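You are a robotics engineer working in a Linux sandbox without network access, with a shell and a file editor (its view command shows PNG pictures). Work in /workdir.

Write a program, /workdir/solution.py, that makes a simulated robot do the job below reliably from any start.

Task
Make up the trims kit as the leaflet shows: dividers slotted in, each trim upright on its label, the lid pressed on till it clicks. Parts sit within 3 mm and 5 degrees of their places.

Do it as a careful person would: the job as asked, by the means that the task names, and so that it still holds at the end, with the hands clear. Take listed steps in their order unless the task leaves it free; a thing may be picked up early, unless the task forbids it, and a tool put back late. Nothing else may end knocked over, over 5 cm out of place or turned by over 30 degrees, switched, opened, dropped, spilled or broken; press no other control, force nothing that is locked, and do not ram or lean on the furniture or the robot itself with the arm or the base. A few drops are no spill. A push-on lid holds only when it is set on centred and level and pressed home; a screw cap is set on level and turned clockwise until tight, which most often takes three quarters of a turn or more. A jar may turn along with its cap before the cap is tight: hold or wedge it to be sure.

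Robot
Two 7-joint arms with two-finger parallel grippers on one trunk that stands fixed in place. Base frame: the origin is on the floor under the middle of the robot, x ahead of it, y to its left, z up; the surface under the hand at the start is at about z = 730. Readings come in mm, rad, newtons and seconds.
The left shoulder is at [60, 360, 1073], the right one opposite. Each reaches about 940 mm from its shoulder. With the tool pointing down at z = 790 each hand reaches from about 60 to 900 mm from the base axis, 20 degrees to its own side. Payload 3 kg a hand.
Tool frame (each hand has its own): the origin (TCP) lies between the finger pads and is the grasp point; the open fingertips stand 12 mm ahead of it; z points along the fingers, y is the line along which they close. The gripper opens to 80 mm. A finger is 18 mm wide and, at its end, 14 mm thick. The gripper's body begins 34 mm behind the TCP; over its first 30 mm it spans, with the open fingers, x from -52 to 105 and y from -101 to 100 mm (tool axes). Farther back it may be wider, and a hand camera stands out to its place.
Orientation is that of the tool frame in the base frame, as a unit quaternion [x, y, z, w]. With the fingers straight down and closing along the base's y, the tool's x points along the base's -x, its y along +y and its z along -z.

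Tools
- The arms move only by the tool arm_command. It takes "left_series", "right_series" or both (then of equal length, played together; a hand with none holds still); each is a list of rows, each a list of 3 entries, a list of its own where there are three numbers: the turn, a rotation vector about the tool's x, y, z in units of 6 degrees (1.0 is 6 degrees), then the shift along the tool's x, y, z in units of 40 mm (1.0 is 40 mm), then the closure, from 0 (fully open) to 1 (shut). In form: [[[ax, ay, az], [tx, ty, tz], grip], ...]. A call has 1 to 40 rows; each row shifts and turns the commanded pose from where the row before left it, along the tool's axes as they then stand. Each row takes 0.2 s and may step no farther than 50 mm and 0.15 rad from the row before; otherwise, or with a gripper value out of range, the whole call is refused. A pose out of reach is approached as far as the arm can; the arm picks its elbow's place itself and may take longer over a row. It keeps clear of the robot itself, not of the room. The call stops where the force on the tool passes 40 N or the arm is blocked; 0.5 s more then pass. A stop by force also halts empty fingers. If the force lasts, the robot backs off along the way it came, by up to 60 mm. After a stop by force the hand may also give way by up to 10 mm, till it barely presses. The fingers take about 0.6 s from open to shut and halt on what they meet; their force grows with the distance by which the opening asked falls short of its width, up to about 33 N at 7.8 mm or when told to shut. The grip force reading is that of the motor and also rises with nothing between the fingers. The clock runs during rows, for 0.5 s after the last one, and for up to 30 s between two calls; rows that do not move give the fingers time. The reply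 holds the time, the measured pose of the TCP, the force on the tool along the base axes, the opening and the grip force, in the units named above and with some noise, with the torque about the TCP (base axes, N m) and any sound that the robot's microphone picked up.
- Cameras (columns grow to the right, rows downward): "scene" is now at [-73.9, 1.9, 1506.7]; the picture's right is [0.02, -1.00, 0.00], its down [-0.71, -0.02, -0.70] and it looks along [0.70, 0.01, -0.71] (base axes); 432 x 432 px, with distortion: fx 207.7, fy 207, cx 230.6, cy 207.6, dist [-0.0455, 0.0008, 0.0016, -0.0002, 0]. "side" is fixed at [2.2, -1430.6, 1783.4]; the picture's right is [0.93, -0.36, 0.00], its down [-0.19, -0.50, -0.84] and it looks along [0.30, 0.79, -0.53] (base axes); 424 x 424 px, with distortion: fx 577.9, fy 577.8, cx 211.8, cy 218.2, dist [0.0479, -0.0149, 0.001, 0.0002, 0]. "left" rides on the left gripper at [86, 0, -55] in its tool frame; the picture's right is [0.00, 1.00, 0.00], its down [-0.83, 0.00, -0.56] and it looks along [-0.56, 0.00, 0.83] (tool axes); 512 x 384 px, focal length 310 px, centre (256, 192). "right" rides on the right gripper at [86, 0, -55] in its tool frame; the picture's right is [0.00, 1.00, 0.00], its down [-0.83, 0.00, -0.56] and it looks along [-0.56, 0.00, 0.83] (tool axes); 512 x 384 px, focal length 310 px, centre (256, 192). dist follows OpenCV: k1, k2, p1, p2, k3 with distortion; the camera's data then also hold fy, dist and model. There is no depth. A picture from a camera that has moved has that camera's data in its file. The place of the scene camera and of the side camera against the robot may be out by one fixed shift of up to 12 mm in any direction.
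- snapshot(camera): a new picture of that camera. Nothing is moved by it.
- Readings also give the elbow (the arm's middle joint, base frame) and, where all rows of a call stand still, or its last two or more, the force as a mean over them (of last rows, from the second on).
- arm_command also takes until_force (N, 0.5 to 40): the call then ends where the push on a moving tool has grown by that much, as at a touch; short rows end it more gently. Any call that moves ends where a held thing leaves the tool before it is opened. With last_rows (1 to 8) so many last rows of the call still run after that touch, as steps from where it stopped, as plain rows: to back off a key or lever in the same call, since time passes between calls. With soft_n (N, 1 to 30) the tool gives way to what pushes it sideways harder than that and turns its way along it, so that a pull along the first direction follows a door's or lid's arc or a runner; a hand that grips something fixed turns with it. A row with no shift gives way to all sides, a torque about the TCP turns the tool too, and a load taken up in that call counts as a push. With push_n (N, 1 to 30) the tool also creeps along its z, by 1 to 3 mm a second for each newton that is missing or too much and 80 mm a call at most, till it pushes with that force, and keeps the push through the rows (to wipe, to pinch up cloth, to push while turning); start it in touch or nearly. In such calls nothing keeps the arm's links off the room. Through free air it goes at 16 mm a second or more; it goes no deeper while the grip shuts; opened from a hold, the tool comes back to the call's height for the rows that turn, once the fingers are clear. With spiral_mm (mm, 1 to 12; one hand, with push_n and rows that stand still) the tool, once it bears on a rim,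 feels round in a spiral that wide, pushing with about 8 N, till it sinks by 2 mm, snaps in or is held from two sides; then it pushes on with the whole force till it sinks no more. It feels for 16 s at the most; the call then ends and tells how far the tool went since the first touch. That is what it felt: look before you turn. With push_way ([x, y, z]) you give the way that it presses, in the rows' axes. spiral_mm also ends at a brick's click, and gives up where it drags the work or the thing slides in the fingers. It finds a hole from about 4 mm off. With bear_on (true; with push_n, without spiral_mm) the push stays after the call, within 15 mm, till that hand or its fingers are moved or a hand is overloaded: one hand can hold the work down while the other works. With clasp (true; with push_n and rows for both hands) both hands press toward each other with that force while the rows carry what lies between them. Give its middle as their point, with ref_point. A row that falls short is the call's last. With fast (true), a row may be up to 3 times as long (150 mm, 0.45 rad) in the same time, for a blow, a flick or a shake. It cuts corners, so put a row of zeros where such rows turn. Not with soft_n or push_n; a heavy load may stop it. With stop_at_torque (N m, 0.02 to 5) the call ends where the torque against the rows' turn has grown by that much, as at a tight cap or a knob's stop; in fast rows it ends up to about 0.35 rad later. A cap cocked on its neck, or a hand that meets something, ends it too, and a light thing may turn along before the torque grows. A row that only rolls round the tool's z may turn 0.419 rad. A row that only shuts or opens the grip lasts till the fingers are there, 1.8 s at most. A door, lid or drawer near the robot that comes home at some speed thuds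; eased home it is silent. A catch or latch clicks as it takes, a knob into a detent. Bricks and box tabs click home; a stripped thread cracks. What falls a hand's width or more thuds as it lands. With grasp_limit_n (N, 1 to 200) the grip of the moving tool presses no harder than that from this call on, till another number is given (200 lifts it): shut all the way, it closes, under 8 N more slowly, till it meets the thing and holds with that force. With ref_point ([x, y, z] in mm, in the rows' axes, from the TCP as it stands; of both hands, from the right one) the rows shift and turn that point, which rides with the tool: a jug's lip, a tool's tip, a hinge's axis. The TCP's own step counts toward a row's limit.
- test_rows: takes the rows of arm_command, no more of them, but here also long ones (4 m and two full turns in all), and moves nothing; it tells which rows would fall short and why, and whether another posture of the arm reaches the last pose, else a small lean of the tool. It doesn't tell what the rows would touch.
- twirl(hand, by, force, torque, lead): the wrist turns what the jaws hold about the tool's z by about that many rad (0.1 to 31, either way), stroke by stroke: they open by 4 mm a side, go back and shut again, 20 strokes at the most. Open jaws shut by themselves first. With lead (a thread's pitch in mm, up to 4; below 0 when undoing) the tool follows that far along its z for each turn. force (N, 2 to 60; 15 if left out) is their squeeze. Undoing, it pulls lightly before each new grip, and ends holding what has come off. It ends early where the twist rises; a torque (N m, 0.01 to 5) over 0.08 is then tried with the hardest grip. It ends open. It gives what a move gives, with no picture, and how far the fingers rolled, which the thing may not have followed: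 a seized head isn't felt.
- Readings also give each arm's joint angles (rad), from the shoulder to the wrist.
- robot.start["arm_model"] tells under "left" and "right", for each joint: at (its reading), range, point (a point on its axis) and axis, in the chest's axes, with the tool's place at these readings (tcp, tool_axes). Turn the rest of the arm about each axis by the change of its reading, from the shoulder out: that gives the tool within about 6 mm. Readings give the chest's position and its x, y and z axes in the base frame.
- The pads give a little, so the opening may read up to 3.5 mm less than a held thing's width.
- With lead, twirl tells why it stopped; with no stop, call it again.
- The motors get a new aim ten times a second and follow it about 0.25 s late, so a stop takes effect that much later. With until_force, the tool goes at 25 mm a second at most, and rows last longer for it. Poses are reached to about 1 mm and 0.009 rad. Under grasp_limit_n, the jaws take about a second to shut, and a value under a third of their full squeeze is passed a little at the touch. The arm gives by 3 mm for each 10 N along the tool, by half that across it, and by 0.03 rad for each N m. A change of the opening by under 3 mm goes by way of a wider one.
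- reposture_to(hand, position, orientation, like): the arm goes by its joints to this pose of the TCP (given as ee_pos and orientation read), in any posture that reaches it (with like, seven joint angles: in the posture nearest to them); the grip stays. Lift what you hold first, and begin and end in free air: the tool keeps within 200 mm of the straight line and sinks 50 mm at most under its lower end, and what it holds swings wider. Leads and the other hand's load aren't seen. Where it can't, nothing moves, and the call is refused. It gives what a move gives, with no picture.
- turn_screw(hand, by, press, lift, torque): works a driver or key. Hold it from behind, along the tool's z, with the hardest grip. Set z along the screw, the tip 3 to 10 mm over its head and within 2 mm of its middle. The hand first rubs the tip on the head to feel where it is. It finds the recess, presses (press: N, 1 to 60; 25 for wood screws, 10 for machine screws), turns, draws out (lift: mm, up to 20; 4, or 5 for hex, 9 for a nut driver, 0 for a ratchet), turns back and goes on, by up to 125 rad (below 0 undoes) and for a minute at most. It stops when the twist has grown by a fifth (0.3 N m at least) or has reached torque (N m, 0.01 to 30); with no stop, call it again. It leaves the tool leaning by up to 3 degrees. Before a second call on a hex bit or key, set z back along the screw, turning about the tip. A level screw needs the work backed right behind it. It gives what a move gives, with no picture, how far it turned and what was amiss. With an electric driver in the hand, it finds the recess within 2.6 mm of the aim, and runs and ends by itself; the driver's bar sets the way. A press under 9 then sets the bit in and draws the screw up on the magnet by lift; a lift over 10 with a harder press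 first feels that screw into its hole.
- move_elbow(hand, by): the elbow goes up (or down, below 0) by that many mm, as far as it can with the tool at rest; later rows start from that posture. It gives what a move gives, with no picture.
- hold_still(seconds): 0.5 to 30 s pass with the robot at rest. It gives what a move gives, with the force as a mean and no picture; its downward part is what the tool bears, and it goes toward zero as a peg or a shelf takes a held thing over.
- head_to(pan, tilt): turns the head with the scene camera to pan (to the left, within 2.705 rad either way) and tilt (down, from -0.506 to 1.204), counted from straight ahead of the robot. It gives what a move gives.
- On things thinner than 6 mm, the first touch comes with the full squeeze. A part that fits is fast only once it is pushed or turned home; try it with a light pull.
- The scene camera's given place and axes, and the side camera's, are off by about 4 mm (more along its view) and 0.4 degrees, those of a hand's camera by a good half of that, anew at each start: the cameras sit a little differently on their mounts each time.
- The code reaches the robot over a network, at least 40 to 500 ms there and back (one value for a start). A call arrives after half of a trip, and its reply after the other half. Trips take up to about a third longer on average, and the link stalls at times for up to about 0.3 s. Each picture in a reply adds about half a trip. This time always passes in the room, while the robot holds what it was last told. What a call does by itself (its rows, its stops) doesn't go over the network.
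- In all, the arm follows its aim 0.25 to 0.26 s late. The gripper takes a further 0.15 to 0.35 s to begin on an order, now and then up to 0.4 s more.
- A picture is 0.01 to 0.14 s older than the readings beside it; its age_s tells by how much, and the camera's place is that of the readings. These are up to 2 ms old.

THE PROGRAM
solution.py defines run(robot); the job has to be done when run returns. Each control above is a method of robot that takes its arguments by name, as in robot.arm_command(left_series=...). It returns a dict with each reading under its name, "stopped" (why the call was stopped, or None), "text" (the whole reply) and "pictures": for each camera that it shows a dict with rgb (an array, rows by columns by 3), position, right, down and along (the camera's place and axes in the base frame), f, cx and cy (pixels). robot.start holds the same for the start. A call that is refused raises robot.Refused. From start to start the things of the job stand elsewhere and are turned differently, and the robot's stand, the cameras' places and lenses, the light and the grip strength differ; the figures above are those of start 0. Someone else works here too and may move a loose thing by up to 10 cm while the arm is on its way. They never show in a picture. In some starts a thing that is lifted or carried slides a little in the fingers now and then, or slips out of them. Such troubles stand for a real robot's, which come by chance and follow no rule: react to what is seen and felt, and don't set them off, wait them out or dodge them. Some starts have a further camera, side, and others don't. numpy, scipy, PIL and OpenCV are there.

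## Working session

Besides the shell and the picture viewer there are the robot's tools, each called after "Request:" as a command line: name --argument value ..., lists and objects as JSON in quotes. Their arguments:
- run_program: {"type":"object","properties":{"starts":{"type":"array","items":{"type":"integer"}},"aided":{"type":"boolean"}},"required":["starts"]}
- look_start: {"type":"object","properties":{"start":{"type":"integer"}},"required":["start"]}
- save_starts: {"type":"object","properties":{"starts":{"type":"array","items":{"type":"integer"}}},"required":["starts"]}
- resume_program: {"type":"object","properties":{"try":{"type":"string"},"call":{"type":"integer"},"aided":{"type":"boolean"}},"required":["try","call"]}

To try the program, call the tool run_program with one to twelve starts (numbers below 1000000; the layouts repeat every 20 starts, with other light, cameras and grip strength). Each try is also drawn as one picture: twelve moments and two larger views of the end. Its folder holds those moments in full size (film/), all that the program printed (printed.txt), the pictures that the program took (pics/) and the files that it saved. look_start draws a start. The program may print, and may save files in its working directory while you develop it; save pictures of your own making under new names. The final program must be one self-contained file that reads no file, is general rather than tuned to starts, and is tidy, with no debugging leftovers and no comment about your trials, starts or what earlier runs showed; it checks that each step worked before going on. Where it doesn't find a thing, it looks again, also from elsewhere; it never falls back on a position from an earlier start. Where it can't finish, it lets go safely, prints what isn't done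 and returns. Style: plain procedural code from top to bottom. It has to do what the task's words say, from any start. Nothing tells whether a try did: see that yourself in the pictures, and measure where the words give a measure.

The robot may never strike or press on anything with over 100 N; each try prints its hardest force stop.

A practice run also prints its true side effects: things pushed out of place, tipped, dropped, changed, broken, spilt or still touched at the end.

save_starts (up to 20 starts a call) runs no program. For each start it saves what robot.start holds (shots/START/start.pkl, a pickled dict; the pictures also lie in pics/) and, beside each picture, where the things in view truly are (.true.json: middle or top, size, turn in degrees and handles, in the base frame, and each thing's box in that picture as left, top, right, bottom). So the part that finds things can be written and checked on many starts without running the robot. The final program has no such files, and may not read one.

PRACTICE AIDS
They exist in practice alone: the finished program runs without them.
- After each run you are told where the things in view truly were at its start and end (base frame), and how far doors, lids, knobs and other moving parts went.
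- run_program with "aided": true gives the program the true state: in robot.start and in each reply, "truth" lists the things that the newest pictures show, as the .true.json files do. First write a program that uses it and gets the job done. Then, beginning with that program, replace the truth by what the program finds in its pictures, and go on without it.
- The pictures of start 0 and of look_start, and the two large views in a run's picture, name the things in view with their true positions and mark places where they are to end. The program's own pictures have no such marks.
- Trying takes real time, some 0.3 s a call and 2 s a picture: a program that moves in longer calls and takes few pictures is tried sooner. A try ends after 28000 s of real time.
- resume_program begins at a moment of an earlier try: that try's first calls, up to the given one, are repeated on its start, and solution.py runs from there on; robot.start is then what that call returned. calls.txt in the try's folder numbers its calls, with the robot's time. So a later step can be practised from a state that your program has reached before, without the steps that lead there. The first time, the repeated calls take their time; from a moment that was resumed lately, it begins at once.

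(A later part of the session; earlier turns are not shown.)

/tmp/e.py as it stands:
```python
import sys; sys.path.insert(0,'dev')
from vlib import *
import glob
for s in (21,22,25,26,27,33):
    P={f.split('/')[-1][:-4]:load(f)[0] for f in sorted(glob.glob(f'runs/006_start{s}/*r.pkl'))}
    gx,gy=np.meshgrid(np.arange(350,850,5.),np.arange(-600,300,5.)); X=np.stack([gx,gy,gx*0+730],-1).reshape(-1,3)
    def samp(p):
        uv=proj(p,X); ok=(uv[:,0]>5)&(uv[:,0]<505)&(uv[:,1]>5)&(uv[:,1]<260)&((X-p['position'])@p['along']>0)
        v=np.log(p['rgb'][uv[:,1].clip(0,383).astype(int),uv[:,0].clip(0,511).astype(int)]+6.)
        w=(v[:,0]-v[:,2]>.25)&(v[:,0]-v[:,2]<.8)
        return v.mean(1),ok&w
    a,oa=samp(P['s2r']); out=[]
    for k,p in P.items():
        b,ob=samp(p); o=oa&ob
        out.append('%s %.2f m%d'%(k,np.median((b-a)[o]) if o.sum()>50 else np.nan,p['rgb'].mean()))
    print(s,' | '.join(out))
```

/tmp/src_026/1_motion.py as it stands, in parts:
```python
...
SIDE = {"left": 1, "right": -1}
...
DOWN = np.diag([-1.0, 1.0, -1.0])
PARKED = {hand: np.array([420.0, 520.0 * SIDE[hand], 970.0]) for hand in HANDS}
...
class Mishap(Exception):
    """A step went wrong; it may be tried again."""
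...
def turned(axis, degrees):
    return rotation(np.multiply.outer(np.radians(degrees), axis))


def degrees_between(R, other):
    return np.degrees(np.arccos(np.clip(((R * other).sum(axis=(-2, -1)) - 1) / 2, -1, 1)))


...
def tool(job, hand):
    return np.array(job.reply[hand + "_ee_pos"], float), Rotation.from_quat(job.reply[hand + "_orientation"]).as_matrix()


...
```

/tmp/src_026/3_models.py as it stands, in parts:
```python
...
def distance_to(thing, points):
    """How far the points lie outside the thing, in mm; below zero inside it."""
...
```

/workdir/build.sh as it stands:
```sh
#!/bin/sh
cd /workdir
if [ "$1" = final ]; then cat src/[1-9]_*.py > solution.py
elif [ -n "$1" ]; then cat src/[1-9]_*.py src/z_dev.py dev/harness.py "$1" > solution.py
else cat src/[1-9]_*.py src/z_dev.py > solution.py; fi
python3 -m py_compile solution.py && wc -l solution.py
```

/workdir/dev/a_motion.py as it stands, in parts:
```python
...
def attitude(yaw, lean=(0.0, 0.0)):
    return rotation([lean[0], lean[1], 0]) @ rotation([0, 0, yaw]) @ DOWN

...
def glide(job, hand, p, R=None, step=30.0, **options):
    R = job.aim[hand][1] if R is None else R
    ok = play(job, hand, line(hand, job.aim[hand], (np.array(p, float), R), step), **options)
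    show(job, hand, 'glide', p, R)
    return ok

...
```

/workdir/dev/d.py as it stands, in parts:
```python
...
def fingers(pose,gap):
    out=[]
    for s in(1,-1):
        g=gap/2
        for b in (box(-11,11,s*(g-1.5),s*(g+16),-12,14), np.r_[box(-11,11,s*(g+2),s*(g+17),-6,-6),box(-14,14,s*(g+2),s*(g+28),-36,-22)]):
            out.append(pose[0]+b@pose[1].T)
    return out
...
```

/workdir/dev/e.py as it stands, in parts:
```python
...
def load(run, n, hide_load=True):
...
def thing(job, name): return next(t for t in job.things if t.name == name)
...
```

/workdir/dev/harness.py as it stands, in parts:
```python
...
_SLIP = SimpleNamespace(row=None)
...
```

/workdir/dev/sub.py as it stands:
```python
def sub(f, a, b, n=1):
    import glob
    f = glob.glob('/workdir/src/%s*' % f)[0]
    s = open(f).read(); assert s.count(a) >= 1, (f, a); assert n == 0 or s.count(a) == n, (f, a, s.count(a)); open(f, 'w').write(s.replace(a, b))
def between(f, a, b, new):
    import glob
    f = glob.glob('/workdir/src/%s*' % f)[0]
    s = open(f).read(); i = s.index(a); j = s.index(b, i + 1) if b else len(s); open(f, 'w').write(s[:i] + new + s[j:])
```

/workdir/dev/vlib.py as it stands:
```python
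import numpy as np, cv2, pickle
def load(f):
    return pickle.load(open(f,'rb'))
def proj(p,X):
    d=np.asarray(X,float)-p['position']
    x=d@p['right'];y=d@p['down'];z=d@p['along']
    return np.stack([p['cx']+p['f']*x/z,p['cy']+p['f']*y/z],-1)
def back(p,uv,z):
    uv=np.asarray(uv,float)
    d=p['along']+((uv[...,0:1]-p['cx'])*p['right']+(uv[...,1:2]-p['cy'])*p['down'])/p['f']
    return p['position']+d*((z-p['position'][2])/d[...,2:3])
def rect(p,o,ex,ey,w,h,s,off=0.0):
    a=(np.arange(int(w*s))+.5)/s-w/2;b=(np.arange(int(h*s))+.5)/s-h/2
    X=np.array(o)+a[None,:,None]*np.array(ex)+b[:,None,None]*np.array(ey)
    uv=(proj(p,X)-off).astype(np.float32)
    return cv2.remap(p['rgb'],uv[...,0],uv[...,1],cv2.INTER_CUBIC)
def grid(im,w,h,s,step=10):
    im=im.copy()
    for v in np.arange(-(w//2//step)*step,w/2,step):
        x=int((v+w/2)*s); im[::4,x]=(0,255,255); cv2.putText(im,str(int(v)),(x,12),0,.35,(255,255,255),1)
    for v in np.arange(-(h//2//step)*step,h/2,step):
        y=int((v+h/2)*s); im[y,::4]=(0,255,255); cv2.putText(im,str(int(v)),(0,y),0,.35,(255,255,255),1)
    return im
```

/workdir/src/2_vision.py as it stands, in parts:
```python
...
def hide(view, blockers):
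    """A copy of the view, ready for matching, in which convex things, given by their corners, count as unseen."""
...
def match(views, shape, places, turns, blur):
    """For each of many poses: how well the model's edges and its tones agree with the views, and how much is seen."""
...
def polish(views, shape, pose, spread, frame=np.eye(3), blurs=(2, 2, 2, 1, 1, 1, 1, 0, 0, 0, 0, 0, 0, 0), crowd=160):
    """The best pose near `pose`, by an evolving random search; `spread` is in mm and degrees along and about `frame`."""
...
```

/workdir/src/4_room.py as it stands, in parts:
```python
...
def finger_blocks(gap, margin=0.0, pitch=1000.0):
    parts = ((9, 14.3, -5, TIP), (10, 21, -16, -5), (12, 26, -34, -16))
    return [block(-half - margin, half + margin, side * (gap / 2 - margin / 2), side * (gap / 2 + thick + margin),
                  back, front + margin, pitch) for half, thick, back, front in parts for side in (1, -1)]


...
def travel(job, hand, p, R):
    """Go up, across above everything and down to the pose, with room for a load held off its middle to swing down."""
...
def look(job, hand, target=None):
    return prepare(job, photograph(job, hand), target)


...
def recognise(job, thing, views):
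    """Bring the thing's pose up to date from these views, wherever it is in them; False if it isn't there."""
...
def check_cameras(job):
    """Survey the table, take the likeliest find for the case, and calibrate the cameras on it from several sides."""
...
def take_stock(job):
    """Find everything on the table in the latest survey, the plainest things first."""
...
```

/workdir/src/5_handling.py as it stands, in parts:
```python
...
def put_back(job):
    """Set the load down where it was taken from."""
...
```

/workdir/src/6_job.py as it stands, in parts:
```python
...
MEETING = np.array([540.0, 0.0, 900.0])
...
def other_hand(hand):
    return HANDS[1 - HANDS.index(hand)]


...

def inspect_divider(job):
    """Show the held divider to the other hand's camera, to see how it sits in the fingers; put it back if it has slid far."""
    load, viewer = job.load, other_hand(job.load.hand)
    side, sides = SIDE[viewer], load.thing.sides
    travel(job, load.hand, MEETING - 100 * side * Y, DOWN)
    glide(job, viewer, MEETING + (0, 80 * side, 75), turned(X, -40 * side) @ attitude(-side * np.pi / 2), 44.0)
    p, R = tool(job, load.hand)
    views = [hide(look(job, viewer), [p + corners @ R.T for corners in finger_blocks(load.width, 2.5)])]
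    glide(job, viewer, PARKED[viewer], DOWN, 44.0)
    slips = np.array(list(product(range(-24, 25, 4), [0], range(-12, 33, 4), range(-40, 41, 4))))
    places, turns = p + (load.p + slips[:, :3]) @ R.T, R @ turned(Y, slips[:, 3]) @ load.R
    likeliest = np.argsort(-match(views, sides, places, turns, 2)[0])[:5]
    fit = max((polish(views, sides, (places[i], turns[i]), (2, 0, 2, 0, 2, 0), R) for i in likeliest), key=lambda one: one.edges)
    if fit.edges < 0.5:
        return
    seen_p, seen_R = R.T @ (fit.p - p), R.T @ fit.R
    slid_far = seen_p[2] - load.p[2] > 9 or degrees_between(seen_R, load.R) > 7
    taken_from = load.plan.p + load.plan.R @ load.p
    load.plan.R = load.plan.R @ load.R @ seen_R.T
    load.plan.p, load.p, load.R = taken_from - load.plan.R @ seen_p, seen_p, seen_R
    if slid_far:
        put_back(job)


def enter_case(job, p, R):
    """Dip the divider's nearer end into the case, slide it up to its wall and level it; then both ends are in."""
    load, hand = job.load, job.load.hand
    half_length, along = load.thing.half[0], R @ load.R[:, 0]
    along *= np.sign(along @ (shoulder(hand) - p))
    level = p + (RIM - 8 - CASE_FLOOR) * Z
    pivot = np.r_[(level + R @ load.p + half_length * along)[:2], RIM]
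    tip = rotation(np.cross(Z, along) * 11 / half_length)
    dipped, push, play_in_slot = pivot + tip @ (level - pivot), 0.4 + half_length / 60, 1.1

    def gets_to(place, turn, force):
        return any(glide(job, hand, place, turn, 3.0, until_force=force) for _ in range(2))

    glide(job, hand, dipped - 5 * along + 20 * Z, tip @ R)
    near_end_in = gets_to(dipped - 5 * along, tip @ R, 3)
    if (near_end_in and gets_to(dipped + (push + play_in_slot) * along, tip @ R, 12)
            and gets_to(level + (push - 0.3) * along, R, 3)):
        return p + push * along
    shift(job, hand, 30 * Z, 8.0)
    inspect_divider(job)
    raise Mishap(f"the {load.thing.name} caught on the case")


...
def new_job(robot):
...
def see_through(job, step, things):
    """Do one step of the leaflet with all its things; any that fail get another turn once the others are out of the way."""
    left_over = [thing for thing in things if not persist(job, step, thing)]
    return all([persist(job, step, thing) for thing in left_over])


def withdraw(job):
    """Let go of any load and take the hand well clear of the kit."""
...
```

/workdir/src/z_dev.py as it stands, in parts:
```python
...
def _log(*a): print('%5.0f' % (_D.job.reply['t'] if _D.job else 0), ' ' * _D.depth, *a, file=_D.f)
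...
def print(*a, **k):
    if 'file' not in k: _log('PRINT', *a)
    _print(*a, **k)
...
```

View /workdir/v/m1.png

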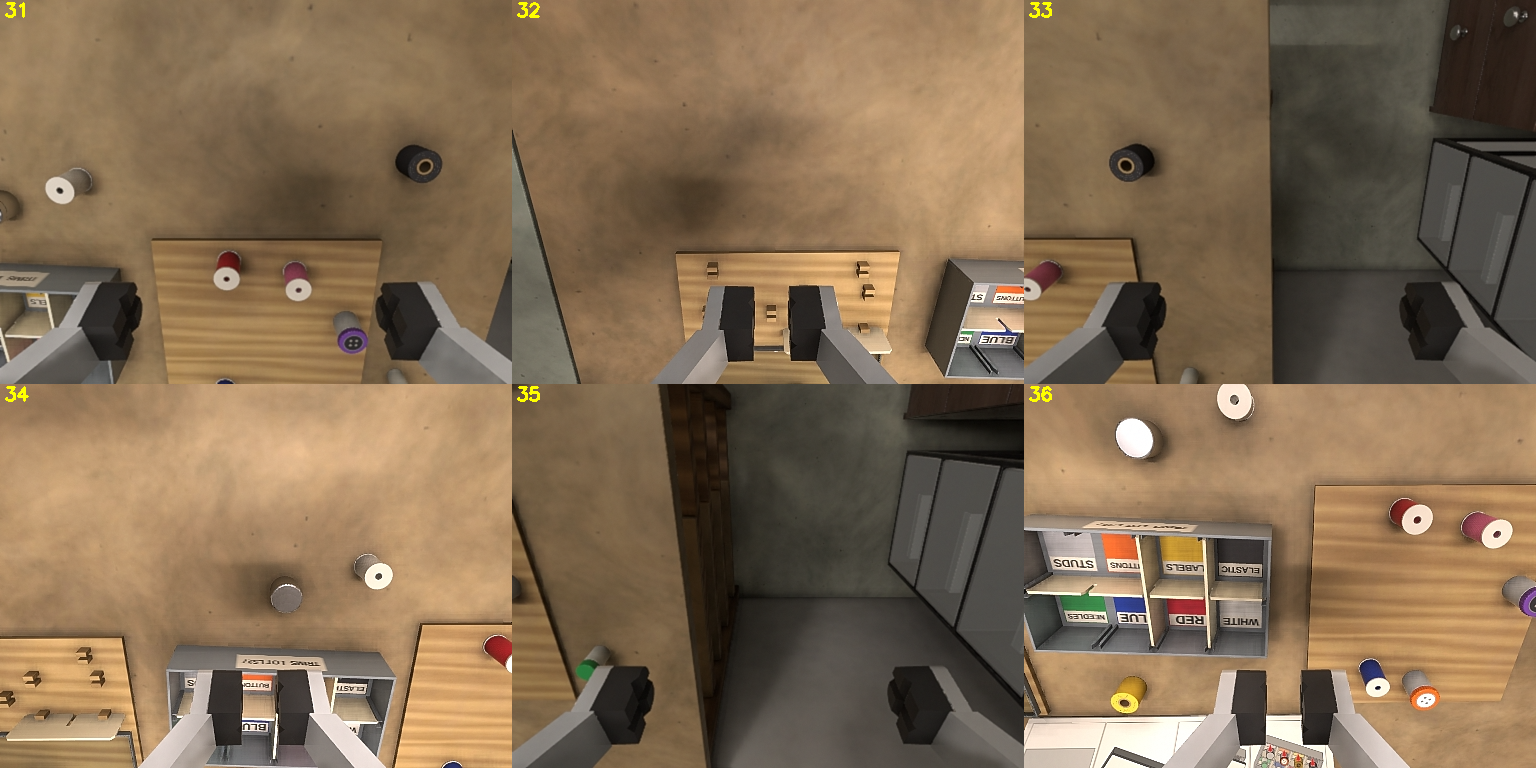

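```bash
cd /workdir; sed -n 137,300p src/3_models.py; grep -h "see board" runs/052_start188/log.txt runs/051_start188/log.txt | cut -c1-200; for f in runs/0[3-5]*/log.txt; do grep "see board" $f | head -2 | awk -v f=$f '{ if ($0 ~ /False/ || $0 ~ /\[.e0\.[0-5]/) print f, $0}'; done | cut -c1-200
```

```text
def distance_to(thing, points):
    """How far the points lie outside the thing, in mm; below zero inside it."""
    local = np.abs((points - thing.p) @ thing.R)
    if thing.shape.turned:
        beyond = np.stack([np.hypot(local[..., 0], local[..., 1]), local[..., 2]], axis=-1) - thing.half[1:]
    else:
        beyond = local - thing.half
    return np.linalg.norm(beyond.clip(0), axis=-1) + beyond.max(axis=-1).clip(None, 0)


def hull_of(trim):
    return trim.p + trim.opaque[0] @ trim.R.T


def showing(views, thing, p):
    """The views whose frame the thing at p reaches into."""
    return [view for view in views if (np.abs(pixels(view, p) - view.centre)
            < view.centre + view.focal * thing.half.max() / np.linalg.norm(p - view.eye)).all()]


def tilt_of(R):
    return np.degrees(np.arccos(np.clip(R[2, 2], -1, 1)))


def nearest_eye(views, p):
    return min((view.eye for view in views), key=lambda eye: np.linalg.norm(p - eye))


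def rest_on(views, thing, fit, tilt, height):
    """The fit again, with the thing held to that tilt and its middle to that height."""
    heading = fit.R[:, 2] if tilt else fit.R[:, 0]
    R = rotation(Z * np.arctan2(heading[1], heading[0])) @ rotation(Y * np.radians(tilt))
    ray = fit.p - nearest_eye(views, fit.p)
    turn = 0 if thing.shape.turned and tilt != 90 else 40 / thing.half.max()
    return polish(views, thing.shape, (fit.p + ray * (height - fit.p[2]) / ray[2], R), (1, 1, 0, 0, 0, turn),
                  blurs=(1, 1, 1, 0, 0, 0, 0, 0), crowd=80)


def propped(views, lid, fit, count=4000):
    """For each of some heights, the likeliest pose of the lid with its handle on the same sight line and a side or end propped up."""
    supports = CHANCE.choice(lid.supports, count)
    slopes = CHANCE.choice([(34, 0), (0, 22), (4, 0)], count) * CHANCE.uniform(-1, 1, (count, 1)) * (supports < RIM)[:, None]
    angles = np.c_[slopes, np.full(count, np.degrees(np.arctan2(fit.R[1, 0], fit.R[0, 0])))]
    turns = Rotation.from_euler("xyz", CHANCE.normal(angles, (1, 1, 2)), degrees=True).as_matrix()
    eye = nearest_eye(views, fit.p)
    ray = fit.p + 10 * fit.R[:, 2] - eye
    heights = supports + np.abs(turns[:, 2]) @ lid.half + 10 * turns[:, 2, 2]
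    places = eye + np.outer((heights - eye[2]) / ray[2], ray) - 10 * turns[..., 2] + CHANCE.normal(0, 2.5, (count, 3))
    worth = merit(*match(views, lid.shape.sketch, places, turns, 3)[:2])
    bands = np.digitize(places[:, 2], TABLE + np.array([28, 40, 58]))
    return [(places[i], turns[i]) for i in (np.argmax(worth + 9 * (bands == band)) for band in range(4))]


def toppled(views, trim, fit, count=4000):
    """The likeliest poses of the trim near the same sight line: on end, and lying with its top to each of four sides."""
    rests = [(*rest, heading) for rest in trim.rests for heading in range(0, 360, 90 if rest[0] == 90 else 360)]
    picks = CHANCE.integers(len(rests), size=count)
    tilts, heights, headings = np.array(rests)[picks].T
    turns = Rotation.from_euler("yz", np.c_[tilts, headings + 90 * CHANCE.random(count)], degrees=True).as_matrix()
    ray = fit.p - nearest_eye(views, fit.p)
    rises = CHANCE.choice(trim.supports, count) + heights - fit.p[2]
    places = fit.p + np.outer(rises / ray[2], ray) + CHANCE.normal(0, (4, 4, 0), (count, 3))
    worth = merit(*match(views, trim.shape.sketch, places, turns, 2)[:2])
    return [(places[i], turns[i]) for i in (np.argmax(worth + 9 * (picks == pick)) for pick in range(len(rests)))]


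def slide_about(views, thing, pose, spread):
    """A fit on the level, and a second one if the thing looks likelier farther along its length, where its edges repeat."""
    fit = polish(views, thing.shape, pose, spread, crowd=120)
    places = fit.p + np.outer(np.arange(-25, 26), fit.R[:, 0])
    best = places[merit(*match(views, thing.shape, places, np.tile(fit.R, (len(places), 1, 1)), 1)[:2]).argmax()]
    if np.linalg.norm(best - fit.p) < 3:
        return [fit]
    return [fit, polish(views, thing.shape, (best, fit.R), np.array(spread) / 3, blurs=(1, 1, 1, 0, 0, 0, 0, 0), crowd=80)]


def refit(views, thing, pose, loose=3.0):
    """Fits of the thing near the given pose; those in which it has only slid, or rests flat, count for more."""
    turn = min(8.0, 35 * loose / thing.half.max())
    slid = [] if thing.shape.turned else slide_about(views, thing, pose, (loose, loose, 0, 0, 0, turn))
    if len(thing.supports) == 1:
        return slid
    tip = turn if thing.shape.turned else 1.5
    spread, blurs = (loose, loose, loose, tip, tip, 0 if thing.shape.turned else turn), (2,) * 4 + (1,) * 5 + (0,) * 9
    fits = [polish(views, thing.shape, pose, spread, pose[1], blurs)]
    if not thing.shape.turned or fits[0].edges < 0.7:
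        seeds = (toppled if thing.shape.turned else propped)(views, thing, fits[0])
        fits += [polish(views, thing.shape, seed, spread, seed[1], blurs) for seed in seeds]
    for fit in fits:
        if tilt_of(fit.R) > (90 if thing.two_ended else 135 if thing.groove else 180):
            fit.R = fit.R @ rotation(np.pi * X)
        askew = min(abs(tilt_of(fit.R) - tilt) for tilt, _ in thing.rests)
        fit.quality *= 0.75 if thing.shape.turned and askew < 11 else 0.88
    best = max(fits, key=lambda fit: fit.merit)
    return slid + fits + [rest_on(views, thing, best, tilt, support + height) for tilt, height in thing.rests for support in thing.supports
                          if abs(tilt_of(best.R) - tilt) < 35 and abs(support + height - best.p[2]) < 14]


def in_work_area(p):
    return (np.abs(p[..., :2] - (690, 0)) < (410, 720)).all(axis=-1)


def sighted(view, columns, rows):
    """Where the sight lines through these pixels come down among the things on the table."""
    rays = np.c_[(np.c_[columns, rows] - view.centre) / view.focal, np.ones(len(rows))] @ view.axes
    return view.eye + rays * (TABLE + 22 - view.eye[2]) / np.minimum(rays[:, 2:], -1e-3)


def guesses(view, thing, others):
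    """Poses that put some spot of the thing onto a pixel of its tone."""
    shape, tones = thing.shape, view.tones[1::2, 1::2].reshape(-1, 4) / UNIT
    rows, columns = np.mgrid[1:view.tones.shape[0]:2, 1:view.tones.shape[1]:2].reshape(2, -1)
    spots = CHANCE.integers(len(shape.tones), size=len(tones))
    lit = tones[:, :3] - shape.turned * CHANCE.random((len(tones), 1), np.float32) * SIDE_SHADE
    fitting = likeness(lit, shape.tones[spots]) * tones[:, 3] > np.maximum(0.35, likeness(tones, TONES["wood"]))
    ground = sighted(view, columns[fitting], rows[fitting])
    rays, wanted = ground - view.eye, in_work_area(ground)
    for other in others:
        wanted[wanted] = distance_to(other, ground[wanted]) > (14 if other.half[2] > 22 else 2)
    if wanted.sum() < 4:
        return np.zeros((0, 3)), np.zeros((0, 3, 3))
    pick = CHANCE.choice(np.flatnonzero(wanted), min(thing.seeds, thing.seeds * wanted.sum() // 150))
    rests = thing.rests + ([thing.rests[0], (22, thing.rests[0][1])] if shape.turned else [])
    tilts, heights = np.array(rests, float)[CHANCE.integers(len(rests), size=len(pick))].T
    yaws = CHANCE.uniform(-thing.yaw_range, thing.yaw_range, len(pick))
    turns = Rotation.from_euler("yz", np.c_[tilts, yaws], degrees=True).as_matrix()
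    arms = turns @ shape.points[shape.count + spots[fitting][pick], :, None]
    levels = CHANCE.choice(thing.supports, len(pick)) + heights + arms[:, 2, 0]
    return view.eye + rays[pick] * ((levels - view.eye[2]) / rays[pick, 2])[:, None] - arms[..., 0], turns


def apart(thing, pose, other_pose):
    """Whether two poses of a thing are too far from each other to be the same find."""
    return (np.abs((other_pose[0] - pose[0]) @ pose[1]) > 0.7 * thing.half + 6).any()


def wood_share(views, p, radius):
    """How much of a circle round p looks like bare wood, in the view that shows most of it so."""
    circle = np.r_[p[:2], TABLE + 4] + radius * spokes(24)
    shares = [0.0]
    for view in views:
        u, v = pixels(view, circle).astype(np.float32).T[:, None]
        seen = sample(view.tones, u, v)[0]
        shares.append(((likeness(seen, TONES["wood"]) > 0.3) * seen[:, 3]).sum() / max(seen[:, 3].sum(), 12))
    return max(shares)


def outline_share(views, trim, fit):
    """Along how much of the trim's outline, where that is in sight, the views show an edge."""
    rims, backed, in_sight = fit.p + cylinder(*(trim.half[1:] - 0.4)) @ fit.R.T, 0.0, 1.0
    for view in views:
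        corners = cv2.convexHull(pixels(view, rims).astype(np.float32))[:, 0].T
        ways = np.roll(corners, -1, axis=1) - corners
        u, v = corners[..., None] + ways[..., None] * np.linspace(0.1, 0.9, 5, dtype=np.float32)
        seen = sample(view.edges[1], u, v)
        lengths = seen[..., 2] * np.hypot(*ways)[:, None]
        backed += lengths[agreement(seen, *ways[..., None]) > 0.15].sum()
        in_sight += lengths.sum()
    return backed / in_sight


def plausible(views, thing, p, others):
    """Whether the thing can be at p: at a height where it may rest, and not within another thing."""
    heights = [height for _, height in thing.rests]
   70  see board [1, 2] True [667.3 171.5 734. ] tilt 0 yaw 0.0 ['e1.06 t0.82 s3.38', 'e0.47 t0.78 s3.21'] ERR [0.3 0.5 0. ] tilt 0 yaw -90.0
   70  see board [1, 2] True [849.4 171.7 734. ] tilt 0 yaw -0.0 ['e0.47 t0.78 s3.21', 'e0.36 t0.60 s1.67'] ERR [182.4   0.7   0. ] tilt 0 yaw -90.0
  398   see board [44, 45] True [667.  171.4 734. ] tilt 0 yaw -0.1 ['e0.97 t0.84 s3.31'] ERR [-0.   0.4  0. ] tilt 0 yaw -90.0
  398   see board [44, 45] True [849.4 171.1 734. ] tilt 0 yaw -0.1 ['e0.43 t0.77 s3.42'] ERR [182.4   0.1   0. ] tilt 0 yaw -90.0
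   70  see board [1, 2] True [667.3 171.5 734. ] tilt 0 yaw -0.0 ['e1.06 t0.82 s3.39', 'e0.47 t0.77 s3.20'] ERR [0.3 0.5 0. ] tilt 0 yaw -90.0
   70  see board [1, 2] True [ 683.4 -455.1  734. ] tilt 0 yaw 0.0 ['e0.88 t0.69 s2.40', 'e0.47 t0.77 s3.20'] ERR [ 0.4 -0.1 -6. ] tilt 0 yaw -90.0
  409   see board [43, 44] True [667.5 171.4 734. ] tilt 0 yaw -0.1 ['e1.07 t0.82 s3.36'] ERR [0.5 0.4 0. ] tilt 0 yaw -90.0
  409   see board [43, 44] True [ 683.5 -455.   734. ] tilt 0 yaw 0.1 ['e0.97 t0.74 s2.42'] ERR [ 0.5 -0.  -6. ] tilt 0 yaw -90.0
  648   see board [99, 100] True [667.2 171.2 734. ] tilt 0 yaw -0.1 ['e1.00 t0.82 s3.48'] ERR [0.2 0.2 0. ] tilt 0 yaw -90.0
  648   see board [99, 100] True [ 679.5 -476.5  734. ] tilt 0 yaw 1.1 ['e0.89 t0.72 s2.24', 'e0.89 t0.72 s2.24'] ERR [ -3.5 -21.5  -6. ] tilt 0 yaw -90.0
runs/033_start8/log.txt    67  see board [1, 2] True [848.7 171.6 734. ] tilt 0 yaw -0.1 ['e0.44 t0.76 s3.21', 'e0.41 t0.62 s1.65'] ERR [181.7   0.6   0. ] tilt 0 yaw -90.0
runs/035_start68/log.txt    66  see board [1, 2] True [848.4 172.3 734. ] tilt 0 yaw 0.2 ['e0.46 t0.78 s3.22', 'e0.37 t0.61 s1.64'] ERR [181.4   1.3   0. ] tilt 0 yaw -90.0
runs/045_start168/log.txt    56  see board [1, 2] True [848.6 171.4 734. ] tilt 0 yaw 0.1 ['e0.47 t0.78 s3.26', 'e0.36 t0.60 s1.65 x'] ERR [181.6   0.4   0. ] tilt 0 yaw -90.0
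runs/047_start148/log.txt    54  see board [1, 2] True [848.6 171.3 734. ] tilt 0 yaw -0.1 ['e0.48 t0.77 s3.20', 'e0.40 t0.63 s1.65'] ERR [181.6   0.3   0. ] tilt 0 yaw -90.0
runs/052_start188/log.txt    70  see board [1, 2] True [849.4 171.7 734. ] tilt 0 yaw -0.0 ['e0.47 t0.78 s3.21', 'e0.36 t0.60 s1.67'] ERR [182.4   0.7   0. ] tilt 0 yaw -90.0
```

```bash
cd /workdir; sed -n 300,345p src/3_models.py; cat dev/stock.py | head -50
```

```text
    heights = [height for _, height in thing.rests]
    return (in_work_area(p) and TABLE + min(heights) - 5 < p[2] < max(thing.supports) + max(heights) + 14
            and all(distance_to(other, p) > 6 for other in others)
            and (not thing.shape.turned or wood_share(views, p, 45) > 0.25))


def search(views, thing, others, leads=10):
    """Where the thing may be in these views, away from the other things."""
    if thing.shape.turned:
        views = [hide(view, [hull_of(other) for other in others if other.shape.turned and (other.p - view.eye) @ view.axes[2] > 30])
                 for view in views]
    found = []
    for view in views:
        places, turns = guesses(view, thing, others)
        for shape, keep in ((thing.shape.sketch.sketch, 300), (thing.shape, 100)) if len(places) else ():
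            edges, tones, share = match([view], shape, places, turns, 2 + (thing.half[1] > 60))
            worth = (edges + 0.1) * tones * np.minimum(1, share / 0.25)
            best = np.argsort(-worth)[:keep]
            worth, places, turns = worth[best], places[best], turns[best]
        found += zip(worth, places, turns) if len(places) else []
    starts = []
    for _, p, R in sorted(found, key=lambda lead: -lead[0]):
        if (len(starts) < leads and sum(not apart(thing, start, (p, R)) for start in starts) < 4
                and plausible(views, thing, p, others)):
            starts.append((p, R))
    turn = min(15.0, 200 / thing.half.max())
    spread = (4, 4, 3, turn, turn, 0) if thing.shape.turned else (6, 6, 0, 0, 0, turn)
    rough = [polish(showing(views, thing, p), thing.shape, (p, R), spread, R if thing.shape.turned else np.eye(3),
                    blurs=(3, 3, 2, 2, 2, 1, 1, 1), crowd=64) for p, R in starts]
    chosen = []
    for lead in sorted(rough, key=lambda one: -one.quality):
        if len(chosen) < max(2, leads // 5) and all(apart(thing, pose, (lead.p, lead.R)) for pose in chosen):
            chosen.append((lead.p, lead.R))
    fits = [fit for pose in chosen for fit in refit(showing(views, thing, pose[0]) or views, thing, pose, 2.0)]
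    return [fit for fit in fits if plausible(views, thing, fit.p, others)]


def tumbles(view, divider, reach, count=30000):
    """Poses of a dropped divider, within reach of its last place, that lay a long side along some edge in the view."""
    field = view.edges[2] / UNIT
    creamy = cv2.dilate(likeness(view.tones[..., :3] / UNIT - 0.3 * SIDE_SHADE, TONES["cream"]), np.ones((5, 5))) > 0.2
    rows, columns = np.nonzero(creamy & (np.hypot(field[..., 0], field[..., 1]) > 0.4))
    normal = np.arctan2(field[rows, columns, 1], field[rows, columns, 0]) / 2
    here, onward = (sighted(view, columns - step * np.sin(normal), rows + step * np.cos(normal)) for step in (0, 3))
    wanted = np.flatnonzero(in_work_area(here) & (np.linalg.norm(here - divider.p, axis=1) < reach + divider.half[0]))
    pick = CHANCE.choice(wanted, count if len(wanted) else 0)
"""take_stock's recognition, offline on a run's survey."""
import sys; sys.path.insert(0,'/workdir/dev')
from e import *
import e, time, resource
def stock(run, verbose=True):
    views=[load(run,n)[1] for n in range(1,13)]
    job=new_job(SimpleNamespace(start={})); job.survey=views
    T=[t for v in views for t in v.truth]; out=[]
    for t in job.things:
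        t0=time.process_time(); ok=recognise(job,t,views)
        key={'case':'trims case','lid':'trims case lid','board':'trims kit parts board'}.get(t.name,t.name)
        c=[a for a in T if key==a['name'] or (t.name!='case' and key in a['name'])]
        if not ok: out.append(f'{t.name} MISSING'); continue
        if not c or t.name=='leaflet': continue
        a=min(c,key=lambda a:np.linalg.norm(t.p-a['centre'])); err=t.p-a['centre']
        if t.name=='board': err[2]=0
        dt=abs(tilt_of(t.R)-a['tilt'])
        if verbose or np.linalg.norm(err)>2 or dt>4: out.append(f"{t.name} {err} tilt {tilt_of(t.R):.0f}/{a['tilt']} {time.process_time()-t0:.1f}s")
    return out
if __name__=='__main__':
    for run in sys.argv[1:]:
        t0=time.process_time(); print(run, stock(run, len(sys.argv)==2), 'cpu %.0f'%(time.process_time()-t0), resource.getrusage(0).ru_maxrss//1024,'MB', flush=True)
```

```bash
cd /workdir; python3 - <<'E'
import sys; sys.path.insert(0,'dev')
from sub import *
sub('3_','''            and all(distance_to(other, p) > 6 for other in others)''','''            and all(distance_to(other, p) > (120 if other.name == "board" else 6) for other in others)''')
sub('6_','if fit.edges < 0.5:','if fit.edges < 0.45:')
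E
grep -n "plausible(\|search(" src/[1-6]*.py
cat > dev/boards.py <<'E'
import sys; sys.path.insert(0,'/workdir/dev')
from e import *
for run in sys.argv[1:]:
    views=[load(run,n)[1] for n in range(1,13)]; out=[]
    for k in range(4):
        job=new_job(SimpleNamespace(start={}))
        out.append([b.p[:2].round().astype(int).tolist() if recognise(job,b,views) else None for b in job.boards])
    print(run,out,flush=True)
E
timeout 170 python3 dev/boards.py 052_start188 047_start148 049_start197 & timeout 170 python3 dev/boards.py 045_start168 035_start68 049_start194; wait
```

```text
src/3_models.py:298:def plausible(views, thing, p, others):
src/3_models.py:306:def search(views, thing, others, leads=10):
src/3_models.py:323:                and plausible(views, thing, p, others)):
src/3_models.py:334:    return [fit for fit in fits if plausible(views, thing, fit.p, others)]
src/4_room.py:240:    return sorted(search(views, thing, others), key=lambda fit: -fit.quality)
src/4_room.py:349:        fit = max(search(survey(job), job.case, []), key=lambda one: one.quality, default=None)
052_start188 [[[667, 172], [683, -455]], [[667, 172], [683, -455]], [[667, 172], [683, -455]], [[667, 171], [683, -455]]]
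045_start168 [[[667, 171], [683, -455]], [[667, 171], [683, -455]], [[667, 171], [683, -455]], [[667, 171], [683, -455]]]
047_start148 [[[667, 172], [683, -455]], [[667, 172], [683, -455]], [[667, 172], [683, -455]], [[667, 172], [683, -455]]]
035_start68 [[[667, 172], [683, -454]], [[667, 172], [683, -454]], [[667, 172], [683, -454]], [[667, 172], [683, -454]]]
049_start197 [[[674, 250], [683, -405]], [[674, 250], [683, -405]], [[674, 250], [683, -405]], [[674, 250], [683, -405]]]
049_start194 [[[733, 375], [737, -296]], [[733, 375], [737, -296]], [[733, 375], [737, -296]], [[733, 375], [737, -296]]]
```

```bash
cd /workdir; python3 - <<'E'
import sys; sys.path.insert(0,'dev')
from sub import *
between('6_','def inspect_divider(job):','def enter_case','''def side_view(job):
    """A picture of the load, held up in front of the robot, from the other hand."""
    load, viewer = job.load, other_hand(job.load.hand)
    side = SIDE[viewer]
    travel(job, load.hand, MEETING - 100 * side * Y, DOWN)
    try:
        glide(job, viewer, MEETING + (0, 80 * side, 75), turned(X, -40 * side) @ attitude(-side * np.pi / 2), 44.0)
        p, R = tool(job, load.hand)
        return hide(look(job, viewer), [p + corners @ R.T for corners in finger_blocks(load.width, 2.5)])
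    finally:
        glide(job, viewer, PARKED[viewer], DOWN, 44.0)


def inspect_divider(job):
    """See from the side how the divider sits in the fingers. One that has slid far is put back, to be taken afresh."""
    load, views, sides = job.load, [side_view(job)], job.load.thing.sides
    p, R = tool(job, load.hand)
    slips = np.array(list(product(range(-24, 25, 4), [0], range(-12, 33, 4), range(-40, 41, 4))))
    places, turns = p + (load.p + slips[:, :3]) @ R.T, R @ turned(Y, slips[:, 3]) @ load.R
    likeliest = np.argsort(-match(views, sides, places, turns, 2)[0])[:5]
    fit = max((polish(views, sides, (places[i], turns[i]), (2, 0, 2, 0, 2, 0), R) for i in likeliest), key=lambda one: one.edges)
    seen_p, seen_R = R.T @ (fit.p - p), R.T @ fit.R
    slid, tipped = seen_p - load.p, degrees_between(seen_R, load.R)
    if fit.edges < 0.45 or (np.linalg.norm(slid) < 2 and tipped < 2.5):
        return
    taken_from = load.plan.p + load.plan.R @ load.p
    load.plan.R = load.plan.R @ load.R @ seen_R.T
    load.plan.p, load.p, load.R = taken_from - load.plan.R @ seen_p, seen_p, seen_R
    if slid[2] > 9 or tipped > 7:
        put_back(job)


''')
E
cat > dev/x15.py <<'E'
_RNG = SimpleNamespace(r=None, done=[], seen=[])
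_pick = pick_up
def pick_up(job, thing, grasps):
    if not any(thing is t for t in _RNG.done):
        _RNG.done.append(thing)
        if thing.name == 'short divider': _SLIP.row = int(_RNG.r.integers(7, 16))
    return _pick(job, thing, grasps)
_enter = enter_case
def enter_case(job, p, R):
    if not any(job.load.thing is t for t in _RNG.seen):
        _RNG.seen.append(job.load.thing)
        _log('FORCED', job.load.hand)
        inspect_divider(job)
        raise Mishap('forced look')
    return _enter(job, p, R)
def run(robot):
    job = new_job(robot)
    _RNG.r = np.random.default_rng(int(abs(robot.start['left_force'][0] * 1000 + robot.start['left_ee_pos'][0] * 10)))
    check_cameras(job)
    take_stock(job)
    _log('DONE', see_through(job, slot_divider, job.dividers[:1]) and see_through(job, slot_divider, job.dividers[1:]))
    withdraw(job)
_LIMIT = 900
E
./build.sh dev/x15.py
```

```text
2098 solution.py
```

Request:
run_program --starts '[195,189]' --aided true

```text
start 195: the program ran to its end; ended at 581 s after 265 calls; force stops 0; side effects: none; picture: runs/053_start195/film.png
truly, at the start (base frame, mm): trims case middle [458.0, -80.0, 756.0], turned 22.0 degrees; long divider middle [558.0, -355.0, 758.0], turned -90.0 degrees; short divider middle [591.0, -295.0, 758.0], turned -90.0 degrees; short divider middle [621.0, -415.0, 758.0], turned -90.0 degrees; short divider middle [651.0, -295.0, 758.0], turned -90.0 degrees; small white spool middle [471.0, 232.0, 749.0], turned 25.0 degrees; small red spool middle [565.0, 223.0, 757.0], turned 145.0 degrees; small blue spool middle [795.0, -19.0, 749.0], turned 134.0 degrees; needle tube middle [666.0, -122.0, 749.0], turned 95.0 degrees; elastic roll middle [519.0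, 152.0, 745.0], turned 97.0 degrees; size label roll middle [785.0, 75.0, 745.0], turned -62.0 degrees; orange button pot middle [773.0, -81.0, 748.0], turned -18.0 degrees; press stud tin middle [726.0, -173.0, 744.0], turned -2.0 degrees; trims case lid middle [775.0, -413.0, 752.0], turned 100.0 degrees; small pink spool middle [578.0, 309.0, 757.0], turned -90.0 degrees; trims kit parts board middle [683.0, 275.0, 734.0], turned -90.0 degrees
truly, at the end (base frame, mm): trims case middle [452.0, -76.0, 756.0], turned 22.0 degrees; long divider middle [452.0, -76.0, 756.0], turned -158.0 degrees; short divider middle [396.0, -100.0, 756.0], turned -68.0 degrees; short divider middle [453.0, -77.0, 756.0], turned -68.0 degrees; short divider middle [509.0, -53.0, 756.0], turned -68.0 degrees; small white spool middle [471.0, 232.0, 749.0], turned 25.0 degrees; small red spool middle [565.0, 223.0, 757.0], turned 145.0 degrees; small blue spool middle [795.0, -19.0, 749.0], turned 134.0 degrees; needle tube middle [666.0, -122.0, 749.0], turned 95.0 degrees; elastic roll middle [519.0, 152.0, 745.0], turned 97.0 degrees; size label roll middle [785.0, 75.0, 745.0], turned -62.0 degrees; orange button pot middle [773.0, -81.0, 748.0], turned -18.0 degrees; press stud tin middle [726.0, -173.0, 744.0], turned -2.0 degrees; trims case lid middle [775.0, -413.0, 752.0], turned 100.0 degrees; small pink spool middle [578.0, 309.0, 757.0], turned -90.0 degrees; purple button pot middle [653.0, 377.0, 756.0], turned -90.0 degrees
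forced look; trying again
the short divider slipped out of the fingers; trying again
forced look; trying again
the short divider slipped out of the fingers; trying again
forced look; trying again
the short divider slipped out of the fingers; trying again
forced look; trying again

start 189: the program crashed; ended at 910 s after 412 calls; force stops 0; side effects: none; picture: runs/053_start189/film.png
truly, at the start (base frame, mm): trims case middle [604.0, 42.0, 756.0], turned 166.0 degrees; long divider middle [608.0, -255.0, 758.0], turned -90.0 degrees; short divider middle [641.0, -195.0, 758.0], turned -90.0 degrees; short divider middle [671.0, -315.0, 758.0], turned -90.0 degrees; short divider middle [701.0, -195.0, 758.0], turned -90.0 degrees; small white spool middle [519.0, 183.0, 749.0], turned -47.0 degrees; small red spool middle [734.0, 176.0, 749.0], turned 164.0 degrees; small blue spool middle [771.0, 247.0, 757.0], turned -146.0 degrees; needle tube middle [828.0, 333.0, 757.0], turned -12.0 degrees; elastic roll middle [674.0, 431.0, 753.0], turned -179.0 degrees; size label roll middle [792.0, 467.0, 753.0], turned 64.0 degrees; orange button pot middle [488.0, 557.0, 748.0], turned 85.0 degrees; press stud tin middle [591.0, 209.0, 744.0], turned -54.0 degrees; trims case lid middle [855.0, -305.0, 750.0], turned 83.0 degrees; trims kit parts board middle [733.0, -255.0, 740.0], turned -90.0 degrees; small pink spool middle [628.0, 409.0, 757.0], turned -90.0 degrees
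truly, at the end (base frame, mm): trims case middle [600.0, 43.0, 756.0], turned 166.0 degrees; long divider middle [600.0, 43.0, 756.0], turned 166.0 degrees; short divider middle [624.0, 70.0, 737.0], turned 174.0 degrees; short divider middle [600.0, 43.0, 759.0], turned 76.0 degrees; short divider middle [541.0, 58.0, 756.0], turned -104.0 degrees; small white spool middle [519.0, 183.0, 749.0], turned -47.0 degrees; small red spool middle [734.0, 176.0, 749.0], turned 164.0 degrees; small blue spool middle [771.0, 247.0, 757.0], turned -146.0 degrees; needle tube middle [828.0, 333.0, 757.0], turned -12.0 degrees; elastic roll middle [674.0, 431.0, 753.0], turned -179.0 degrees; size label roll middle [792.0, 467.0, 753.0], turned 64.0 degrees; orange button pot middle [488.0, 557.0, 748.0], turned 85.0 degrees; press stud tin middle [591.0, 209.0, 744.0], turned -54.0 degrees; trims case lid middle [855.0, -305.0, 750.0], turned 83.0 degrees; blue jersey middle [492.0, -740.0, 752.0]; small pink spool middle [628.0, 409.0, 757.0], turned -90.0 degrees
vider is nowhere to be seen; trying again
the short divider is nowhere to be seen; trying again
Traceback (most recent call last):
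  File "solution.py", line 2096, in run
    _log('DONE', see_through(job, slot_divider, job.dividers[:1]) and see_through(job, slot_divider, job.dividers[1:]))
                                                                      ~~~~~~~~~~~^^^^^^^^^^^^^^^^^^^^^^^^^^^^^^^^^^^^^
  File "solution.py", line 1891, in see_through
    return all([persist(job, step, thing) for thing in left_over])
                ~~~~~~~^^^^^^^^^^^^^^^^^^
  File "solution.py", line 1876, in persist
    if step(job, thing):
       ~~~~^^^^^^^^^^^^
  File "solution.py", line 1940, in w
    try: r = fn(*a, **k)
             ~~^^^^^^^^^
  File "solution.py", line 1605, in slot_divider
    elif not retrieve(job, divider):
             ~~~~~~~~^^^^^^^^^^^^^^
  File "solution.py", line 1940, in w
    try: r = fn(*a, **k)
             ~~^^^^^^^^^
  File "solution.py", line 1523, in retrieve
    find_dropped(job, divider)
    ~~~~~~~~~~~~^^^^^^^^^^^^^^
  File "solution.py", line 1042, in find_dropped
    views = [view for wrist in (0, 100, -100) for view in look_at(job, nearest_hand(divider), divider.p, 300, wrist, 30)]
                                                          ~~~~~~~^^^^^^^^^^^^^^^^^^^^^^^^^^^^^^^^^^^^^^^^^^^^^^^^^^^^^^^
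  File "solution.py", line 913, in look_at
    travel(job, hand, places[i], turns[i])
    ~~~~~~^^^^^^^^^^^^^^^^^^^^^^^^^^^^^^^^
  File "solution.py", line 1940, in w
    try: r = fn(*a, **k)
             ~~^^^^^^^^^
  File "solution.py", line 831, in travel
    play(job, {hand: up + across + down})
    ~~~~^^^^^^^^^^^^^^^^^^^^^^^^^^^^^^^^^
  File "solution.py", line 2075, in play
    return _play(job, paths, **options)
  File "solution.py", line 112, in play
    job.reply = job.robot.arm_command(**{hand + "_series": rows[first:first + 40] for hand, rows in series.items()}, **options)
                ~~~~~~~~~~~~~~~~~~~~~^^^^^^^^^^^^^^^^^^^^^^^^^^^^^^^^^^^^^^^^^^^^^^^^^^^^^^^^^^^^^^^^^^^^^^^^^^^^^^^^^^^^^^^^^^
  File "solution.py", line 1953, in call
    if r.get('t', 0) > _LIMIT: raise RuntimeError('dev time limit')
                               ^^^^^^^^^^^^^^^^^^^^^^^^^^^^^^^^^^^^
RuntimeError: dev time limit
```

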